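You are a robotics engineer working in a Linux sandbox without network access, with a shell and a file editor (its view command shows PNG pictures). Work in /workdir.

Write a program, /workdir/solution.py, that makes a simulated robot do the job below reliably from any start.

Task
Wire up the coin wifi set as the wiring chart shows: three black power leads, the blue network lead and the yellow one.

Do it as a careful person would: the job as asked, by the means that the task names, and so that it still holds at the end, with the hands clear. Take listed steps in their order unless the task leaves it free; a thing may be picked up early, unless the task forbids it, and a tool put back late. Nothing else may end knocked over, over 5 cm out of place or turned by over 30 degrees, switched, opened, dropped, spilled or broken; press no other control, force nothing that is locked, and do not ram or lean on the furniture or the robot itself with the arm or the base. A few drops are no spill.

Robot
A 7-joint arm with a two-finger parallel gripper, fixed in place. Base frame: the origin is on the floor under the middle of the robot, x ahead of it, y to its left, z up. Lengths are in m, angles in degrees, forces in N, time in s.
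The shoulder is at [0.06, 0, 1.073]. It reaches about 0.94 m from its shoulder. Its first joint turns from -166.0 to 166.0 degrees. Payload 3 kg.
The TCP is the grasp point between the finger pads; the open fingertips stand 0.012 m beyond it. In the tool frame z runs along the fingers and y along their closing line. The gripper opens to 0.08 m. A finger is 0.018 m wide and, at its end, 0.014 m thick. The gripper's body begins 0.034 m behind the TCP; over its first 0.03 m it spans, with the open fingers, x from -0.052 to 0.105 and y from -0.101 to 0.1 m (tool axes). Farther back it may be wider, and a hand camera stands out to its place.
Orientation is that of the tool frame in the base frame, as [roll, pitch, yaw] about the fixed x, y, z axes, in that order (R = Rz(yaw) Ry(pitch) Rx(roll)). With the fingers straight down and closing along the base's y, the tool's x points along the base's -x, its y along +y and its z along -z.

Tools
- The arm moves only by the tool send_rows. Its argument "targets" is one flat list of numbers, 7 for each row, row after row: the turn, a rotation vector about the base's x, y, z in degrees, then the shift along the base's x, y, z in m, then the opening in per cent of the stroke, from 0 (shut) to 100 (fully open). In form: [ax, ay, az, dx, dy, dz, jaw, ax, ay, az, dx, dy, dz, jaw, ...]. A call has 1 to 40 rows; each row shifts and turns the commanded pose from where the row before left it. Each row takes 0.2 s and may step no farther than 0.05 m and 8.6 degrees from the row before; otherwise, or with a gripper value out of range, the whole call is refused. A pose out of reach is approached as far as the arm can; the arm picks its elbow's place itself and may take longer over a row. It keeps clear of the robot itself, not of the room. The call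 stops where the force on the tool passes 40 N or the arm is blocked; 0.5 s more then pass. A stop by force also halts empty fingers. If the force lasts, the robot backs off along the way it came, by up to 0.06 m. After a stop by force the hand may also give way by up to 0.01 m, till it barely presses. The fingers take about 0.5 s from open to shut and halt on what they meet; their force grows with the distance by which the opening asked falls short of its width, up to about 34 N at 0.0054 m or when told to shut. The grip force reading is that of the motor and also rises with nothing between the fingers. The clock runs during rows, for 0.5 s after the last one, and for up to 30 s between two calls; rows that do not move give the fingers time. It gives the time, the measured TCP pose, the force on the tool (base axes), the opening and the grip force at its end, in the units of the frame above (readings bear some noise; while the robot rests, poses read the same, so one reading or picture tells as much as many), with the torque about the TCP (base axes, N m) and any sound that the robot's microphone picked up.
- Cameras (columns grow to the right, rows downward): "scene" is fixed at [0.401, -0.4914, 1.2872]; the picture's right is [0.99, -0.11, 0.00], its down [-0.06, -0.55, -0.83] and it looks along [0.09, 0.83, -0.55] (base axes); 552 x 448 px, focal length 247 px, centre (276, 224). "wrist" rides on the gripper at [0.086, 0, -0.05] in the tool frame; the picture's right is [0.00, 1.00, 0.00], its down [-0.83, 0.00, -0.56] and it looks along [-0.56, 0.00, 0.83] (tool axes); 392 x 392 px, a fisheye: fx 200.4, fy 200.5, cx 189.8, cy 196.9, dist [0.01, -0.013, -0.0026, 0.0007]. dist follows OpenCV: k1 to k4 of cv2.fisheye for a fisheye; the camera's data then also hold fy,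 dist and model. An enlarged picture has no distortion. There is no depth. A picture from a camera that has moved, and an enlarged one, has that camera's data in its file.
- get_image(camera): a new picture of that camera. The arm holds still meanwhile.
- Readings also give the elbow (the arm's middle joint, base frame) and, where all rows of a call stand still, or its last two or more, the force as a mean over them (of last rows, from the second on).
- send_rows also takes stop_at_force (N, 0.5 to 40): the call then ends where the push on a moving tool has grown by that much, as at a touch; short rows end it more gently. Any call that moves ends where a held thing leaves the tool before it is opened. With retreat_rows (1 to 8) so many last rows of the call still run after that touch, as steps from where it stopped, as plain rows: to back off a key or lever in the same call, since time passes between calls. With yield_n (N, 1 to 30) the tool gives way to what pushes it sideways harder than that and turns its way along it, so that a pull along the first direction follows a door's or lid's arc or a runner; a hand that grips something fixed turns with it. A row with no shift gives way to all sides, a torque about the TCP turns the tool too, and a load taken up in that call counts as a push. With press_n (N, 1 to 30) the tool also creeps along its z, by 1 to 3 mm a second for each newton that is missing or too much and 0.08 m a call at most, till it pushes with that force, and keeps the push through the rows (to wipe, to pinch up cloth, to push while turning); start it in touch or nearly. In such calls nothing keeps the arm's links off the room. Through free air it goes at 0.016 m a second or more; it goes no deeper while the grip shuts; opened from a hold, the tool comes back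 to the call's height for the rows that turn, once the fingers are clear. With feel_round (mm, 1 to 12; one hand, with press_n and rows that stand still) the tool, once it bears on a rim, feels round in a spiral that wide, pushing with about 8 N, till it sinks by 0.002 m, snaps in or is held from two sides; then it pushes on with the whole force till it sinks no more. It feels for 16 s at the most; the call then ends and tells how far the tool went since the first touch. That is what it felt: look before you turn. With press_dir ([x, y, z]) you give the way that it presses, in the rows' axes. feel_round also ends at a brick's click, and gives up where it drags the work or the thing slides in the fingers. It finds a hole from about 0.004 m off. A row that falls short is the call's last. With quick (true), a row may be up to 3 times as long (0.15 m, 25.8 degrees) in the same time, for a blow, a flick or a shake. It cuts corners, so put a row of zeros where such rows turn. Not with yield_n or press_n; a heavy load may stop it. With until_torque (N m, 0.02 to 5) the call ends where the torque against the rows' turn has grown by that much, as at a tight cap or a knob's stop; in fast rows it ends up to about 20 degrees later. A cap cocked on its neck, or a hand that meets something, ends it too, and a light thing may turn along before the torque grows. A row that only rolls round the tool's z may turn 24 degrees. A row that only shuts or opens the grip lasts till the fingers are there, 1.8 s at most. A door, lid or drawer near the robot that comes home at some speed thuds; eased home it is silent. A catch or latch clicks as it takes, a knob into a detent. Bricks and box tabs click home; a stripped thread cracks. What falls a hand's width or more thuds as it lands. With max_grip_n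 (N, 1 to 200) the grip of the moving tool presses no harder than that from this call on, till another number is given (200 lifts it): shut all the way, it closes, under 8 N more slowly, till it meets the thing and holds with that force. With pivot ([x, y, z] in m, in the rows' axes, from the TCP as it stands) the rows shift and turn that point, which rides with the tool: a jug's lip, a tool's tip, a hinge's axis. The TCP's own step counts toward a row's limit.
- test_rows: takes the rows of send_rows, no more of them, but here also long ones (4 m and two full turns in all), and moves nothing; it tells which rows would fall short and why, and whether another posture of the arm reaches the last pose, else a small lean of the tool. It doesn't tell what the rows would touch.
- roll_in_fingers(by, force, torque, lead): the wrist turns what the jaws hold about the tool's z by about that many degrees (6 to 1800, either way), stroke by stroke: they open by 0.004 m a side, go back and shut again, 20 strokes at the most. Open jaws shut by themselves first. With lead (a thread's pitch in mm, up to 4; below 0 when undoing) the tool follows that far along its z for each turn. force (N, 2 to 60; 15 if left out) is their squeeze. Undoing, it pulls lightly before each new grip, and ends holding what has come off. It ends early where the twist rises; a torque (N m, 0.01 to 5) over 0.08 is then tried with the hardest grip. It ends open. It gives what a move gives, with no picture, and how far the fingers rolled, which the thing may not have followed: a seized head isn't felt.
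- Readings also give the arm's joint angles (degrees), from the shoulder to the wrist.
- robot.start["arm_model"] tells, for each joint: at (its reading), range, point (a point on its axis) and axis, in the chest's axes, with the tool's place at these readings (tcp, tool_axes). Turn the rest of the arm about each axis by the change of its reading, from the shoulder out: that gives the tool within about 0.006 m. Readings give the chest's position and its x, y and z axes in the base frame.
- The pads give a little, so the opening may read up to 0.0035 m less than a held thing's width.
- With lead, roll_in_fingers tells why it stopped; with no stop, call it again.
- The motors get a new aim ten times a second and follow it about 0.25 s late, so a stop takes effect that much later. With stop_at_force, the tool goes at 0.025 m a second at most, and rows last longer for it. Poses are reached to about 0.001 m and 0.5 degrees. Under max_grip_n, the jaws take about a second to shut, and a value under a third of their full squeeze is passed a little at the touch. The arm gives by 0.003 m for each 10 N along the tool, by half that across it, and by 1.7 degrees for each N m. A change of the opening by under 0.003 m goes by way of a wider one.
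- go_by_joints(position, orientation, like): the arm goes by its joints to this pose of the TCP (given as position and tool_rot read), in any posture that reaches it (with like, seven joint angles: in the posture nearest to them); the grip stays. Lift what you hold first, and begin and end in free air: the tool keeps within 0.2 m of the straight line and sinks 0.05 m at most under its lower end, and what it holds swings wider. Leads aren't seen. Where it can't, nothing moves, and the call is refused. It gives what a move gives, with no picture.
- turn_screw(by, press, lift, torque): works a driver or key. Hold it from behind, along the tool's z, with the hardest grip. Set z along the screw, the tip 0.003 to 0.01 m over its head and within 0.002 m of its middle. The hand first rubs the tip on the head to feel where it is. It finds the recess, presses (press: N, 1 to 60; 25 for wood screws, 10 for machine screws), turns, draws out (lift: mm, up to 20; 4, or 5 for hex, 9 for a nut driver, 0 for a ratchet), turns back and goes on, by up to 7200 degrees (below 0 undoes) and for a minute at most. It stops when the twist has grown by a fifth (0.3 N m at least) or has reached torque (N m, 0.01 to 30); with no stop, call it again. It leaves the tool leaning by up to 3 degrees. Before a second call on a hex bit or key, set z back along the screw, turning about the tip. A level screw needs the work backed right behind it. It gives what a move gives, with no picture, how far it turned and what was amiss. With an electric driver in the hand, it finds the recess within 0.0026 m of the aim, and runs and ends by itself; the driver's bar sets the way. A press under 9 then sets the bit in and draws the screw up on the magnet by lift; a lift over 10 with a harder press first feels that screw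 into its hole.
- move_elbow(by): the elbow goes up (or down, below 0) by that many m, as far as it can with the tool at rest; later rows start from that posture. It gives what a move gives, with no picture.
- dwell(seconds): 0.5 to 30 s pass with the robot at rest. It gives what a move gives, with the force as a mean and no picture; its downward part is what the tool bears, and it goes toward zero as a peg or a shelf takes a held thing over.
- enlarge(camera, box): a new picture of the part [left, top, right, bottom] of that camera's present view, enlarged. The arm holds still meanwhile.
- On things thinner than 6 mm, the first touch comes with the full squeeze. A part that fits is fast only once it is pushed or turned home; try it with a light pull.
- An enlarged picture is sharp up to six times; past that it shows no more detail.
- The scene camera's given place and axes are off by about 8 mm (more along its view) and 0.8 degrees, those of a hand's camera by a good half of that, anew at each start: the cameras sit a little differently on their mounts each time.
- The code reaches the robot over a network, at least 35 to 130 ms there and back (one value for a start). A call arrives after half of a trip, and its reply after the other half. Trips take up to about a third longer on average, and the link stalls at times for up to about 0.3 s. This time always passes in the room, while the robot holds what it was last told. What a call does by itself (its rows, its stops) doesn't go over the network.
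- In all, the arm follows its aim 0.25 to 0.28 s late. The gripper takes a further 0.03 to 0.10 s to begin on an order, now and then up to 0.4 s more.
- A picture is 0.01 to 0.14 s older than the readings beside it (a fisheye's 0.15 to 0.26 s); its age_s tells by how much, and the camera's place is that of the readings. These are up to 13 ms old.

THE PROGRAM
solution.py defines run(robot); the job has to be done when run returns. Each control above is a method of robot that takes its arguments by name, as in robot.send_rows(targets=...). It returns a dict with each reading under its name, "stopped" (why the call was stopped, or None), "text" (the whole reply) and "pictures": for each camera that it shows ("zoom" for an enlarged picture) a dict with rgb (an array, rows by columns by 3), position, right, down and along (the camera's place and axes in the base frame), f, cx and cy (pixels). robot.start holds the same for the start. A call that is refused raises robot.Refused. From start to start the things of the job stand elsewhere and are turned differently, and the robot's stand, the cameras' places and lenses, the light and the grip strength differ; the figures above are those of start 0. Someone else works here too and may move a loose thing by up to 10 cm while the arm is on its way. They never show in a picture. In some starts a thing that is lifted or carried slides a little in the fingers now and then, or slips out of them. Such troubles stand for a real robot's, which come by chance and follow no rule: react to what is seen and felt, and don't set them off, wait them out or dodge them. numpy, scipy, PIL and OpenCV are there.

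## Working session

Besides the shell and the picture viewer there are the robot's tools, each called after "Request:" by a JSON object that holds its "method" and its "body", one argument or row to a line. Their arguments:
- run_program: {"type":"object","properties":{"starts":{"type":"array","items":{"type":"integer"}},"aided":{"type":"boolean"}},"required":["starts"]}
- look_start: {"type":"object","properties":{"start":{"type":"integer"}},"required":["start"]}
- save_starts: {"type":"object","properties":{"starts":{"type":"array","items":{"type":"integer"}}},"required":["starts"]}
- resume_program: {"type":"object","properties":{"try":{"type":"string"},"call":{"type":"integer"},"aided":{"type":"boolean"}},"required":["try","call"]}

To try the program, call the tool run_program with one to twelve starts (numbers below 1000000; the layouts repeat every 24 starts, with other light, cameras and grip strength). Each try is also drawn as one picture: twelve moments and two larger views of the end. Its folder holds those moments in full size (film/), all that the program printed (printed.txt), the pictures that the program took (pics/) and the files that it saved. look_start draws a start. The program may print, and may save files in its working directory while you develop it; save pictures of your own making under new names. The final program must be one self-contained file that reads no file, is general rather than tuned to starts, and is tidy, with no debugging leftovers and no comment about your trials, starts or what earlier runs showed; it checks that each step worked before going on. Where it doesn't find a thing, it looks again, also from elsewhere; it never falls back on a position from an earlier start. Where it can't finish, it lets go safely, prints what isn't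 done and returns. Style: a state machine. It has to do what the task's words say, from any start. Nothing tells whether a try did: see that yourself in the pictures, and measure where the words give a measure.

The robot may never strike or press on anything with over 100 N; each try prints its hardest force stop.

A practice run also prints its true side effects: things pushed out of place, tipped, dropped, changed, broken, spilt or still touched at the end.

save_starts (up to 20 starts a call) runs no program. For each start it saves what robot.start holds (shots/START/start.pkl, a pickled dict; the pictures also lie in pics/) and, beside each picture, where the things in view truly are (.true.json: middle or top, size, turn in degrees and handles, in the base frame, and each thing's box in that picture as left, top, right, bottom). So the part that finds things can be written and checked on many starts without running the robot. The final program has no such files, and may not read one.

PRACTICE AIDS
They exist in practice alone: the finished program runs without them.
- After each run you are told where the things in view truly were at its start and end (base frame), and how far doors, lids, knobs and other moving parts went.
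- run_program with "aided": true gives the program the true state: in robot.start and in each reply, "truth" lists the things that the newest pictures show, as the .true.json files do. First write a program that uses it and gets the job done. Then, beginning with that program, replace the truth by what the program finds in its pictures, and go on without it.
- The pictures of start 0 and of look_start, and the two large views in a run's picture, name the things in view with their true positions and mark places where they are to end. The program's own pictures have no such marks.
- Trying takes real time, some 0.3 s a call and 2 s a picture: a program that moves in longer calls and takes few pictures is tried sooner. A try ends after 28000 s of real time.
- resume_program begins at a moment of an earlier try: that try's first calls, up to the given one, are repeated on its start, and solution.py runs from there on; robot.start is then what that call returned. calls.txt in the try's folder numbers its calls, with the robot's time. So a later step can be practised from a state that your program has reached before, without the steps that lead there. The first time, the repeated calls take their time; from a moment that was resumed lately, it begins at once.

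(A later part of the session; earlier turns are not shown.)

```bash
cd /workdir && ls src dev runs && wc -l src/*.py && cat src/a_base.py src/b_coarse.py src/c_arm.py
```

```text
dev:
build.sh
cam.py
lg.sh
lib.py
mkres.py
mont.py
p_cal.py
p_run.py
p_survey.py
p_x1.py
p_x2.py
p_x3.py
p_x4.py
p_x5.py
p_x6.py
p_x7.py
rowq.json
sl.sh
t1.py
t10.py
t11.py
t12.py
t13.py
t14.py
t15.py
t16.py
t17.py
t18.py
t19.py
t2.py
t20.py
t21.py
t3.py
t4.py
t5.py
t6.py
t7.py
t8.py
t9.py
tmp.py

runs:
003_start8
004_start0
004_start22
004_start4
004_start8
005_start8
006_start8
007_start0
007_start1
007_start22
007_start4
007_start7
007_start8
008_start8
009_start24
009_start27
009_start34
009_start46
010_start27
011_start27
012_start27
013_start27
014_start27
014_start34
015_start27

src:
a_base.py
b_coarse.py
c_arm.py
d_sockets.py
e_sheet.py
f_cables.py
g_plan.py
h_job.py
  116 src/a_base.py
   61 src/b_coarse.py
  103 src/c_arm.py
  111 src/d_sockets.py
  191 src/e_sheet.py
  148 src/f_cables.py
  221 src/g_plan.py
  351 src/h_job.py
 1302 total
"""Wire up the coin wifi set: three power leads and two network leads, ten plugs in all."""
import itertools

import cv2
import numpy as np
from scipy import ndimage
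from scipy.optimize import least_squares, minimize
from scipy.spatial import cKDTree
from scipy.spatial.transform import Rotation as Rot

UP = np.array([0.0, 0.0, 1.0])
TABLE_Z = 0.74


# ---------------------------------------------------------------- geometry

def unit(v):
    v = np.asarray(v, float)
    return v / (np.linalg.norm(v, axis=-1, keepdims=True) + 1e-12)


def wrap(deg):
    return (deg + 180.0) % 360.0 - 180.0


def heading(deg):
    return np.array([np.cos(np.radians(deg)), np.sin(np.radians(deg)), 0.0])


def bearing(v):
    return float(np.degrees(np.arctan2(v[1], v[0])))


def turn(axis, deg):
    return Rot.from_rotvec(unit(axis) * deg, degrees=True).as_matrix()


def hand_axes(yaw, pitch=0.0, roll=0.0):
    """Fingers down, camera behind and looking along yaw; pitch leans the hand back, roll to the right."""
    return turn(UP, yaw) @ turn([1, 0, 0], roll) @ turn([0, 1, 0], -pitch) @ np.diag([-1.0, 1.0, -1.0])


class Frame:
    """An upright frame on the table: x into the devices' faces, y to the left, z up."""

    def __init__(self, origin, yaw):
        self.o, self.yaw, self.R = np.array(origin, float), float(yaw), turn(UP, yaw)

    def world(self, p):
        return np.asarray(p, float) @ self.R.T + self.o

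    def local(self, p):
        return (np.asarray(p, float) - self.o) @ self.R


class View:
    """A picture with its camera model."""

    def __init__(self, pic, mount=None):
        self.pic, self.rgb = pic, np.ascontiguousarray(pic["rgb"], dtype=np.uint8)
        self.f, self.cx, self.cy = pic["f"], pic["cx"], pic["cy"]
        self.fy = pic.get("fy", self.f)
        self.k = pic["dist"] if pic.get("model") == "fisheye" else None
        u, _, vt = np.linalg.svd(np.array([pic["right"], pic["down"], pic["along"]], float).T)
        self.given = np.array(pic["position"], float), u @ vt
        self.remount(np.zeros(6) if mount is None else mount)

    def remount(self, mount):
        """Correct the camera's place by a shift and a turn in its own axes."""
        p, R = self.given
        self.p, self.R = p + R @ mount[:3], R @ Rot.from_rotvec(mount[3:6]).as_matrix()
        return self

    def _bend(self, t):
        return 1 + self.k[0] * t ** 2 + self.k[1] * t ** 4 + self.k[2] * t ** 6 + self.k[3] * t ** 8

    def pixel(self, points):
        q = (np.asarray(points, float) - self.p) @ self.R
        if self.k is None:
            s = 1 / np.maximum(q[..., 2], 1e-4)
        else:
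            r = np.hypot(q[..., 0], q[..., 1]) + 1e-12
            t = np.minimum(np.arctan2(r, q[..., 2]), 1.7)
            s = t * self._bend(t) / r
        return np.stack([self.f * s * q[..., 0] + self.cx, self.fy * s * q[..., 1] + self.cy], -1)

    def ray(self, uv):
        uv = np.asarray(uv, float)
        x, y = (uv[..., 0] - self.cx) / self.f, (uv[..., 1] - self.cy) / self.fy
        z = np.ones_like(x)
        if self.k is not None:
            t = r = np.hypot(x, y) + 1e-12
            for _ in range(6):
                t = r / self._bend(t)
            x, y, z = np.sin(t) * x / r, np.sin(t) * y / r, np.cos(t)
        return unit(np.stack([x, y, z], -1) @ self.R.T)

    def on_plane(self, uv, point, normal=UP):
        r = self.ray(uv)
        return self.p + r * (((np.asarray(point) - self.p) @ normal) / (r @ normal))[..., None]

    def sample(self, points, image=None):
        """Picture values at a 2-D grid of points."""
        uv = (self.pixel(points) - 0.5).clip(-50, 3000).astype(np.float32)
        return cv2.remap(self.rgb if image is None else image, uv[..., 0], uv[..., 1], cv2.INTER_LINEAR)

    def hull(self, points, mask, value=1):
        """Paint the outline of a convex body into mask."""
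        uv = (self.pixel(points).clip(-2000, 2000) * 8 - 4).astype(np.int32)
        cv2.fillConvexPoly(mask, cv2.convexHull(uv), value, shift=3)
        return mask


def box_edges(x0, x1, y0, y1, z0, z1, n=4):
    c = np.array([[x, y, z] for x in (x0, x1) for y in (y0, y1) for z in (z0, z1)])
    return np.vstack([np.linspace(c[i], c[j], n) for i in range(8) for j in range(i) if i ^ j in (1, 2, 4)])


# ---------------------------------------------------------------- finding the row of devices

def blue_mask(rgb):
    a = rgb.astype(float)
    return (a[..., 2] > 1.5 * a[..., 0] + 8) & (a[..., 2] > 1.18 * a[..., 1])


def clear_pixels(view):
    """Pixels that show the room, not the lens's rim or the open hand."""
    v, u = np.mgrid[:view.rgb.shape[0], :view.rgb.shape[1]]
    if view.k is None:
        return np.ones(u.shape, bool)
    side = abs(u - view.cx)
    return (np.hypot(u - view.cx, v - view.cy) < 205) & (v < 335) & ~((v > 245) & (side > 62) & (v > 130 + side))


def find_row(views):
    """Rough frame of the row from the outlines of the blue coin timer and the black hub, with its misfit."""
    timer = [box_edges(0, 0.16, -0.092, 0.092, 0, 0.055), box_edges(0.06, 0.16, -0.092, 0.092, 0.055, 0.26)]
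    hub, apron = box_edges(0, 0.08, 0.16, 0.29, 0, 0.055), box_edges(-0.2, -0.01, -0.15, 0.3, 0, 0)
    seen = []
    for view in views:
        m = cv2.morphologyEx(blue_mask(view.rgb).astype(np.uint8), cv2.MORPH_CLOSE, np.ones((5, 5)))
        n, label, stats, middle = cv2.connectedComponentsWithStats(cv2.morphologyEx(m, cv2.MORPH_OPEN, np.ones((5, 5))))
        if n < 2 or stats[1:, 4].max() < 300:
            continue
        k = 1 + stats[1:, 4].argmax()
        a, clear = view.rgb.astype(float), clear_pixels(view)
        grey = a.mean(2)
        level = np.percentile(grey[clear], 85)
        wood = (a[..., 1] > 1.12 * a[..., 2]) & (grey > 0.6 * level)
        blue = ndimage.binary_fill_holes(label == k)
        seen.append((view, clear, blue & clear, (grey < 0.45 * level) & ~blue, wood, middle[k]))
    if not seen:
        return None, 9.0

    def misfit(q):
        frame, total = Frame([q[0], q[1], TABLE_Z], q[2]), 0.0
        for view, clear, blue, dark, wood, _ in seen:
            def outline(*bodies):
                m = np.zeros(clear.shape, np.uint8)
                for body in bodies:
                    view.hull(frame.world(body), m)
                return m.view(bool) & clear
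            t = outline(*timer)
            total += 1 - np.count_nonzero(t & blue) / max(1, np.count_nonzero(t | blue))
            for body, expected in ((hub, dark), (apron, wood)):
                m = outline(body) & ~t
                total += 0.4 * (np.count_nonzero(m & ~expected) + 50) / (np.count_nonzero(m) + 100)
        return total / len(seen)

    c = seen[0][0].on_plane(seen[0][5], [0, 0, TABLE_Z + 0.11])
    steps = (-0.08, -0.04, 0.0, 0.04, 0.08)
    guesses = [np.r_[(c - 0.09 * heading(a))[:2] + [dx, dy], a]
               for a in bearing(c) + np.arange(-75, 76, 15) for dx in steps for dy in steps]
    spread = np.vstack([np.zeros(3), np.diag([0.02, 0.02, 10.0])])
    best = min((minimize(misfit, g, method="Nelder-Mead", options=dict(initial_simplex=g + spread, maxfev=120))
                for g in sorted(guesses, key=misfit)[:4]), key=lambda r: r.fun)
    return Frame([best.x[0], best.x[1], TABLE_Z], best.x[2]), best.fun


# ---------------------------------------------------------------- the arm

CAMERA = np.array([0.086, 0.0, -0.05])      # in the tool frame
SHOULDER = np.array([0.06, 0.0, 1.073])
WRIST_RANGE = 170
STROKE = 0.08


class Arm:
    """Moves the hand to poses given as a place and (yaw, pitch, roll) in its frame, and takes pictures."""

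    def __init__(self, robot):
        self.robot, self.mount, self.opening, self.heard = robot, np.zeros(6), STROKE, ""
        self.frame, self.angles = Frame(np.zeros(3), 0), np.zeros(3)
        self.note(robot.start)

    def note(self, reply):
        self.reply, self.gap, self.stopped = reply, reply["finger_gap"], reply.get("stopped")
        self.heard += str(reply.get("heard", ""))
        self.work_in(self.frame)

    def work_in(self, frame):
        self.frame, self.p = frame, frame.local(self.reply["position"])
        self.R = frame.R.T @ Rot.from_euler("xyz", self.reply["tool_rot"], degrees=True).as_matrix()
        self.force = np.array(self.reply.get("mean force", self.reply["contact_force"])) @ frame.R
        yaw, roll, pitch = Rot.from_matrix(self.R @ np.diag([-1.0, 1.0, -1.0])).as_euler("ZXY", degrees=True)
        self.angles = np.array([self.angles[0] + wrap(yaw - self.angles[0]), -pitch, roll])

    def wrist_middle(self, p):
        """The yaw at which the wrist stands in the middle of its range with the hand at p."""
        return bearing(self.frame.world([p[0], p[1], 0]) - SHOULDER) + 45 - self.frame.yaw

    def wrist_yaw(self, p, yaw):
        """The turn count of yaw that lies best within the wrist's range at p."""
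        return self.wrist_middle(p) + wrap(yaw - self.wrist_middle(p))

    def can_face(self, p, yaw):
        return abs(wrap(yaw - self.wrist_middle(p))) < WRIST_RANGE

    def rows(self, stops, step=0.035, spin=7.5):
        """Rows that lead through the stops, each a place and its angles."""
        p, angles, out = self.p, self.angles, []
        for q, b in stops:
            q, b = np.array(q, float), angles if b is None else np.array(b, float)
            n = int(np.ceil(max(np.linalg.norm(q - p) / step, np.linalg.norm(b - angles) / spin, 1)))
            axes = [hand_axes(*a) for a in np.linspace(angles, b, n + 1)]
            out += [np.r_[Rot.from_matrix(R1 @ R0.T).as_rotvec(degrees=True), (q - p) / n]
                    for R0, R1 in zip(axes, axes[1:])]
            p, angles = q, b
        return out

    def send(self, rows, **options):
        """Run rows; False if they were stopped."""
        rows = (np.reshape(rows, (-1, 2, 3)) @ self.frame.R.T).reshape(-1, 6)
        rows = np.c_[rows, np.full(len(rows), 100 * self.opening / STROKE)]
        for k in range(0, len(rows), 20):
            self.note(self.robot.send_rows(targets=rows[k:k + 20].ravel().tolist(), **options))
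            if self.stopped:
                return False
        return True

    def move(self, p, angles=None, step=0.035, spin=7.5, **options):
        return self.send(self.rows([(p, angles)], step, spin), **options)

    def settle(self, p, angles, tolerance=0.0005):
        """Take out what is left of the error after a move."""
        for _ in range(4):
            if np.linalg.norm(p - self.p) < tolerance and abs(angles - self.angles).max() < 0.6:
                break
            if not self.move(p, angles, step=0.004):
                return False
        return True

    def press(self, way, force, rows, **options):
        """Creep along way until the hand pushes with that force."""
        return self.send(np.zeros((rows, 6)), press_n=force, press_dir=(self.frame.R @ way).tolist(), **options)

    def grip(self, opening, force=200):
        self.opening = opening
        self.send(np.zeros((2, 6)), max_grip_n=force)

    def rest(self, seconds=0.5):
        self.note(self.robot.dwell(seconds=seconds))

    def look(self):
        self.rest()
        return View(self.robot.get_image(camera="wrist")["pictures"]["wrist"], self.mount)

    def zoom(self, wide, points):
        """An enlarged picture of the smallest square of the wide view that holds the points."""
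        def window(rays):
            q = unit(rays).reshape(-1, 3) @ wide.R
            q = q[:, :2] / np.maximum(q[:, 2:], 0.2)
            return np.r_[(q.min(0) + q.max(0)) / 2, np.ptp(q, axis=0).max()]

        points, corners = self.frame.world(points), np.array([[-1, -1], [1, -1], [-1, 1], [1, 1]])
        wanted, middle = window(points - wide.p), wide.pixel(points).reshape(-1, 2).mean(0)
        q = least_squares(lambda q: window(wide.ray(q[:2] + q[2] * corners)) - wanted, np.r_[middle, 15]).x
        size = np.array(wide.rgb.shape[1::-1])
        box = np.round(q[:2].clip(10, size - 10) + max(q[2], 10) * corners[[0, 3]]).clip(0, size)
        return View(self.robot.enlarge(camera="wrist", box=box.astype(int).ravel().tolist())["pictures"]["zoom"], self.mount)
```

```bash
cd /workdir && cat src/d_sockets.py src/e_sheet.py
```

```text
# ---------------------------------------------------------------- sockets

# The set, left to right: each socket's kind and its place along the row.
SOCKETS = {
    "modem 9 V": ("power", 0.450), "modem LAN": ("net", 0.390),
    "hub 5 V": ("power", 0.275), "hub 24 V": ("power", 0.225), "hub 9 V": ("power", 0.175),
    "timer 5 V": ("power", 0.060), "timer NET IN": ("net", 0.0), "timer NET OUT": ("net", -0.060),
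    "aerial LAN": ("net", -0.177), "aerial 24 V": ("power", -0.233),
}
SOCKET_Z = 0.025
HOLE = {"power": (0.0033, 0.0033), "net": (0.0066, 0.0046)}      # half width and half height


def hole_outline(kind):
    """Points on a hole's edge with their outward normals, side by side in four equal groups."""
    a, b = HOLE[kind]
    if kind == "power":
        t = np.radians(np.arange(32) * 11.25 - 39.375)
        normals = np.c_[np.cos(t), np.sin(t)]
        return normals * a, normals
    normals = np.repeat([[1.0, 0], [0, 1], [-1, 0], [0, -1]], 8, axis=0)
    along = np.tile(np.linspace(-0.75, 0.75, 8), 4)[:, None] * normals[:, ::-1]
    return (normals + along) * [a, b], normals


def face_picture(view, row, centre, half, res):
    """Log brightness of the face plane round centre (row frame): columns run along y, rows along z."""
    ny, nz = int(half[0] / res), int(half[1] / res)
    y, z = np.meshgrid(np.arange(-ny, ny + 1) * res, np.arange(-nz, nz + 1) * res)
    light = view.rgb[..., :2].astype(np.float32) @ np.float32([0.7, 0.3])
    return view.sample(row.world(centre + np.stack([0 * y, y, z], -1)), light), np.array([ny, nz])


def hole_response(face, kind, res):
    """How well a dark hole with a lighter rim fits at each pixel, judged by its weakest side."""
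    g = cv2.GaussianBlur(np.log(face + 12), (0, 0), 0.0003 / res)
    gy, gz = (cv2.Sobel(g, cv2.CV_32F, *d, scale=0.000125 / res) for d in ((1, 0), (0, 1)))
    points, normals = hole_outline(kind)
    sides, r = [], int(0.008 / res)
    for side in np.arange(32).reshape(4, 8):
        slope = normals[side].mean(0)
        kernel = np.zeros((2 * r + 1, 2 * r + 1), np.float32)
        np.add.at(kernel, tuple(np.round(points[side] / res + r).astype(int).T[::-1]), 1 / 8)
        edge = cv2.filter2D(float(slope[0]) * gy + float(slope[1]) * gz, -1, kernel)
        sides.append(cv2.dilate(edge, np.ones((3, 3))))
    return 0.75 * np.min(sides, axis=0) + 0.25 * np.mean(sides, axis=0)


def centre_hole(view, row, centre, kind):
    """The hole's middle on the face plane from its edge, to a fraction of a pixel; None if no edge fits."""
    res = 0.0001
    face, mid = face_picture(view, row, centre, (0.010, 0.008), res)
    face = cv2.GaussianBlur(face, (0, 0), 1.5)
    points, normals = hole_outline(kind)
    t = np.arange(-14, 15) * res
    at = (points[:, None] + normals[:, None] * t[:, None]) / res + mid
    slope = np.gradient(ndimage.map_coordinates(face, [at[..., 1], at[..., 0]], order=1), axis=1)
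    weight = np.maximum(slope - 0.6 * slope.max(1, keepdims=True), 0) + 1e-9
    edge = (weight * t).sum(1) / weight.sum(1)
    A = np.c_[normals, normals ** 2]
    fit = least_squares(lambda q: (A @ q - edge) / 0.00015, np.zeros(4), loss="cauchy", x_scale=0.001)
    if np.mean(abs(fit.fun) < 2) < 0.75:
        return None
    return centre + np.r_[0, fit.x[:2]]


def find_sockets(view, row, expected, reach):
    """Pixels of the sockets of one device, each within reach of its expected place (row frame)."""
    res, maps = 0.0004, {}
    for name, centre in expected.items():
        face, mid = face_picture(view, row, centre, (reach + 0.012, reach + 0.010), res)
        maps[name] = hole_response(face, SOCKETS[name][0], res)
    total = sum(np.sqrt(cv2.dilate(m, np.ones((11, 11))).clip(0, 0.6)) for m in maps.values())
    y, z = np.meshgrid(np.arange(total.shape[1]) - mid[0], np.arange(total.shape[0]) - mid[1])
    total[np.maximum(abs(y), abs(z)) > reach / res] = 0
    best = np.unravel_index(cv2.GaussianBlur(total, (0, 0), 2).argmax(), total.shape)
    found = {}
    for name, m in maps.items():
        m = np.where(np.hypot(y - y[best], z - z[best]) < 0.005 / res, cv2.GaussianBlur(m, (0, 0), 1), 0)
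        k = np.unravel_index(m.argmax(), m.shape)
        centre = expected[name] + np.array([0, y[k], z[k]]) * res
        for _ in range(2):
            if centre is not None:
                centre = centre_hole(view, row, centre, SOCKETS[name][0])
        if m[k] > 0.06 and centre is not None:
            found[name] = view.pixel(row.world(centre))
    return found


def socket_place(name):
    return np.array([0.0, SOCKETS[name][1], SOCKET_Z])


def adjust(sightings, row):
    """Row frame and camera mount that best explain the sockets' pixels; also the misses in mm."""
    def misses(q):
        frame, out = Frame(row.o + q[6:9], row.yaw + np.degrees(q[9])), []
        for view, name, uv in sightings:
            p = frame.world(socket_place(name))
            out.append((view.remount(q).pixel(p) - uv) / view.f * np.linalg.norm(p - view.p) * 1000)
        return frame, np.ravel(out)

    def residuals(q):
        frame, miss = misses(q)
        return np.r_[miss / 0.2, q[:3] / 0.005, q[3:6] / 0.01, (frame.o[2] - TABLE_Z) / 0.005]

    q = least_squares(residuals, np.zeros(10), loss="soft_l1", x_scale=0.001).x
    frame, miss = misses(q)
    return frame, q[:6], np.linalg.norm(miss.reshape(-1, 2), axis=1)


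# ---------------------------------------------------------------- the table seen from above

TABLE_EDGE = -0.30      # the table's front edge in the row frame
CABLE_Z, PLUG_Z = 0.002, 0.006


def ramp(x, zero, one):
    return np.clip((x - zero) / (one - zero), 0, 1)


def over_wood(rgb, table, res):
    """A picture of the table divided by the bare wood's own colour and shading."""
    a = rgb.astype(np.float32) + 3
    small = cv2.resize(np.dstack([a, table.astype(np.float32)]), None, fx=0.25, fy=0.25, interpolation=cv2.INTER_AREA)
    light, tint, wood = np.log(small[..., 1]), np.log(small[..., 1:3] / small[..., :1]), small[..., 3] > 0.99
    if wood.any():
        wood &= light > np.percentile(light[wood], 70) - 0.5
        wood &= abs(tint - np.median(tint[wood], axis=0)).max(2) < 0.10
    small *= (cv2.erode(wood.astype(np.float32), np.ones((3, 3))) + 1e-4 * wood)[..., None]
    small = cv2.GaussianBlur(small, (0, 0), 0.002 / res) + 0.02 * cv2.GaussianBlur(small, (0, 0), 0.008 / res)
    small += 1e-4 * small.mean((0, 1)) + 1e-12
    return a / cv2.resize(small[..., :3] / small[..., 3:], a.shape[1::-1])


class Sheet:
    """Enlarged pictures from one place, laid on the table in the row frame and sorted by colour."""

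    def __init__(self, views, row, lo, hi, res):
        self.lo, self.res, self.eye = np.array(lo, float), res, row.local(views[0].p)
        self.shape = tuple(int(n) for n in np.ceil((np.array(hi) - lo) / res))
        x = self.lo[0] + np.arange(self.shape[0])[:, None] * res
        table = ((x > TABLE_EDGE + 0.003) & (x < -0.001)).astype(np.float32)
        total, weight = np.zeros(self.shape + (3,), np.float32), np.zeros(self.shape, np.float32)
        for view in views:
            lens = np.array([[view.f, 0, view.cx - 0.5], [0, view.fy, view.cy - 0.5], [0, 0, 1]])
            H = lens @ view.R.T @ np.c_[row.R[:, 1] * res, row.R[:, 0] * res, row.world([*lo, CABLE_Z]) - view.p]
            fade = np.outer(*(ramp(np.minimum(np.arange(n), np.arange(n)[::-1]), 1, 25) for n in view.rgb.shape[:2]))
            rgb, inside = (cv2.warpPerspective(image, H, self.shape[::-1], flags=cv2.INTER_LINEAR | cv2.WARP_INVERSE_MAP)
                           for image in (view.rgb, fade.astype(np.float32)))
            inside *= table
            left, top, width, height = cv2.boundingRect((inside > 0).view(np.uint8))
            if min(width, height) > 24:
                part = np.s_[top:top + height, left:left + width]
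                total[part] += inside[part][..., None] * over_wood(rgb[part], inside[part] > 0, res)
                weight[part] += inside[part]
        self.seen = (weight > 0).astype(np.float32)
        r, g, b = cv2.split((total + 1e-9) / (weight[..., None] + 1e-9))
        cool, warm = ramp(b / r, 1.7, 2.3), (r + g) / 2 - b
        blue, yellow = ramp(b - r, 0.1, 0.5) * cool, ramp(warm, 0.15, 0.55)
        dark, grey = ramp(g, 0.8, 0.45), ramp(b / r, 1.02, 1.22)
        plain = 1 - np.maximum(cool, ramp(warm, 0.1, 0.3))
        black = np.maximum(dark * (0.35 + 0.65 * grey), ramp(b / r, 1.15, 1.3) * ramp(r, 0.9, 0.6)) * plain
        self.ink = {"black": black, "blue": blue, "yellow": yellow}
        self.signed = {name: (ink - 0.5) * self.seen for name, ink in self.ink.items()}
        self.metal = np.maximum(grey * ramp(b, 0.45, 0.7), ramp(np.minimum(r, b), 1.1, 1.3)) * (1 - yellow)
        self.thing = np.maximum(np.maximum(black, self.metal), np.maximum(blue, yellow))

    def place(self, index):
        return self.lo + np.asarray(index) * self.res

    def flat(self, points):
        """Where points in the room show on the sheet (x, y)."""
        points = np.asarray(points, float)
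        return self.eye[:2] + (points - self.eye)[..., :2] * (self.eye[2] - CABLE_Z) / (self.eye[2] - points[..., 2:])

    def lift(self, xy, z):
        """The point at height z that shows at xy."""
        return np.r_[self.eye[:2] + (xy - self.eye[:2]) * (self.eye[2] - z) / (self.eye[2] - CABLE_Z), z]

    def at(self, layer, xy):
        """Values of a layer at a 2-D grid of places."""
        k = ((xy - self.lo) / self.res).astype(np.float32)
        return cv2.remap(layer, k[..., 1], k[..., 0], cv2.INTER_LINEAR)


# ---------------------------------------------------------------- plugs

def barrel(x0, r0, x1, r1):
    t = np.arange(12) * np.pi / 6
    return np.vstack([np.c_[np.full(12, x), r * np.cos(t), r * np.sin(t)] for x, r in ((x0, r0), (x1, r1))])


def block(x0, x1, y, z):
    return box_edges(x0, x1, -y, y, -z, z, n=2)


# Each kind's tip, body and boot about the plug's middle, with x towards the tip.
SHAPES = {
    "power": (barrel(0.0135, 0.0027, 0.022, 0.0025), barrel(-0.0135, 0.006, 0.0135, 0.006),
              barrel(-0.023, 0.003, -0.0135, 0.0044)),
    "net": (block(0.013, 0.025, 0.0058, 0.004), block(-0.013, 0.013, 0.0073, 0.0056),
            barrel(-0.023, 0.003, -0.013, 0.0044)),
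}
KIND = {"black": "power", "blue": "net", "yellow": "net"}
HALF_WIDTH = {"power": 0.006, "net": 0.0075}


class Plug:
    """A plug's middle and the way that its tip points, in the row frame."""

    def __init__(self, colour, p, yaw, score=0.0):
        self.colour, self.kind, self.p, self.yaw, self.score = colour, KIND[colour], np.array(p, float), wrap(yaw), score

    def parts(self):
        return [self.p + shape @ turn(UP, self.yaw).T for shape in SHAPES[self.kind]]

    def axis(self, back=0.013, ahead=0.013):
        return self.p + np.linspace(-back, ahead, 9)[:, None] * heading(self.yaw)

    def rear(self):
        return self.p - 0.023 * heading(self.yaw)

    def offset(self, other):
        """How far the ends of two plugs lie from each other."""
        return np.linalg.norm(self.axis() - other.axis(), axis=1).max()


def stencil(sheet, plug):
    """Masks of a plug's tip, its coloured part and the rim round it as the sheet shows them, along its own axes."""
    half = np.round(np.array([0.036, 0.019]) / sheet.res).astype(int)
    masks = []
    for part in plug.parts():
        k = (sheet.flat(part) - sheet.flat(plug.p)) @ turn(UP, plug.yaw)[:2, :2] / sheet.res + half
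        fine = np.zeros(3 * (2 * half + 1), np.uint8)
        cv2.fillConvexPoly(fine, cv2.convexHull(np.round(3 * k[:, ::-1] + 1).astype(np.int32)), 1)
        masks.append(cv2.resize(fine.astype(np.float32), None, fx=1 / 3, fy=1 / 3, interpolation=cv2.INTER_AREA))
    tip, body, boot = masks
    solid = np.maximum(body, boot)
    away = cv2.distanceTransform((np.maximum(solid, tip) < 0.5).astype(np.uint8), cv2.DIST_L2, 3) * sheet.res
    u, v = (np.indices(tip.shape) - half[:, None, None]) * sheet.res
    rim = (away < 0.0035) * (1 - np.maximum(solid, tip)) * (u > u[boot > 0.5].min() + 0.001)
    return tip * (1 - solid), solid, rim.astype(np.float32), u, v


def fit_plug(sheet, plug, reach=0.008, swing=18):
    """The plug moved to where its outline fits the sheet best, with a score from 0 to about 1."""
    for shift, angles in ((reach, np.arange(-swing, swing + 1, 6)), (0.003, np.arange(-4, 5, 1.0))):
        tip, solid, rim, u, v = stencil(sheet, plug)
        middle, n = sheet.flat(plug.p), int(shift / sheet.res)
        grid = (np.dstack(np.indices(np.add(tip.shape, 2 * n))) - np.array(tip.shape) // 2 - n) * sheet.res
        fits = []
        for angle in angles:
            xy = middle + grid @ turn(UP, plug.yaw + angle)[:2, :2].T
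            fit = cv2.matchTemplate(sheet.at(sheet.signed[plug.colour], xy), solid - 0.9 * rim, cv2.TM_CCORR) / solid.sum()
            if plug.kind == "power":
                fit += 0.2 * cv2.matchTemplate(sheet.at(sheet.metal, xy), tip / tip.sum(), cv2.TM_CCORR)
            fits.append(fit)
        fits = np.array(fits)
        weight = np.maximum(fits - fits.max() + 0.01, 0)
        a, i, j = ndimage.center_of_mass(weight)
        yaw = plug.yaw + np.interp(a, np.arange(len(angles)), angles)
        middle = middle + turn(UP, yaw)[:2, :2] @ (np.array([i, j]) - n) * sheet.res
        plug = Plug(plug.colour, sheet.lift(middle, plug.p[2]), yaw)
    xy = middle + np.dstack([u, v]) @ turn(UP, plug.yaw)[:2, :2].T
    colour, metal, seen = (sheet.at(layer, xy) for layer in (sheet.ink[plug.colour], sheet.metal, sheet.seen))

    def share(layer, mask):
        return float((layer * mask).sum() / ((mask * (0.2 + 0.8 * seen)).sum() + 1e-6))

    flanks = [share(colour, solid * (side * v > 0.003) * (end * u > 0)) for side in (-1, 1) for end in (-1, 1)]
    plug.score = (0.6 * share(colour, solid) + 0.4 * np.sort(flanks)[:2].mean() - 0.4 * share(colour, rim)
                  - 0.3 * share(colour, rim * (u > 0.014)) + 0.5 * min(share(metal, tip), 0.4)
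                  - 0.6 * (1 - share(colour, solid * (u < -0.017))) - 0.1)
    return plug


def find_plugs(sheet, colour, count, taken=()):
    """Up to count loose plugs of a colour, the clearest first; taken are plugs already known."""
    step = 0.002 / sheet.res
    ink = cv2.resize(sheet.ink[colour], None, fx=1 / step, fy=1 / step, interpolation=cv2.INTER_AREA)
    grid, width = (np.dstack(np.indices((17, 17))) - 8) * 0.002, HALF_WIDTH[KIND[colour]]
    best, way = np.zeros_like(ink), np.zeros_like(ink)
    for yaw in range(0, 180, 15):
        u, v = abs(grid @ turn(UP, yaw)[:2, :2]).transpose(2, 0, 1)
        core = ramp(u, 0.014, 0.012) * ramp(v, width + 0.0005, width - 0.0015)
        rim = ramp(u, 0.014, 0.012) * ramp(abs(v - width - 0.003), 0.003, 0.001)
        fit = cv2.filter2D(ink, -1, (core / core.sum() - 0.5 * rim / rim.sum()).astype(np.float32))
        way[fit > best], best = yaw, np.maximum(best, fit)
    peaks = np.argwhere((best == cv2.dilate(best, np.ones((5, 5)))) & (best > 0.4))
    fits = []
    for i, j in sorted(peaks, key=lambda k: -best[tuple(k)])[:2 * count + len(taken) + 4]:
        p = sheet.lift(sheet.place((np.array([i, j]) + 0.5) * step), PLUG_Z)
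        fits += [fit_plug(sheet, Plug(colour, p, way[i, j] + flip)) for flip in (0, 180)]
    found = []
    for plug in sorted(fits, key=lambda f: -f.score):
        others = [sheet.flat(other.axis(0.02, 0.016)) for other in (*taken, *found)]
        if plug.score > 0.35 and all(cKDTree(o).query(sheet.flat(plug.axis(0.008, 0.008)))[0].min() > 0.007 for o in others):
            found.append(plug)
    return found[:count]
```

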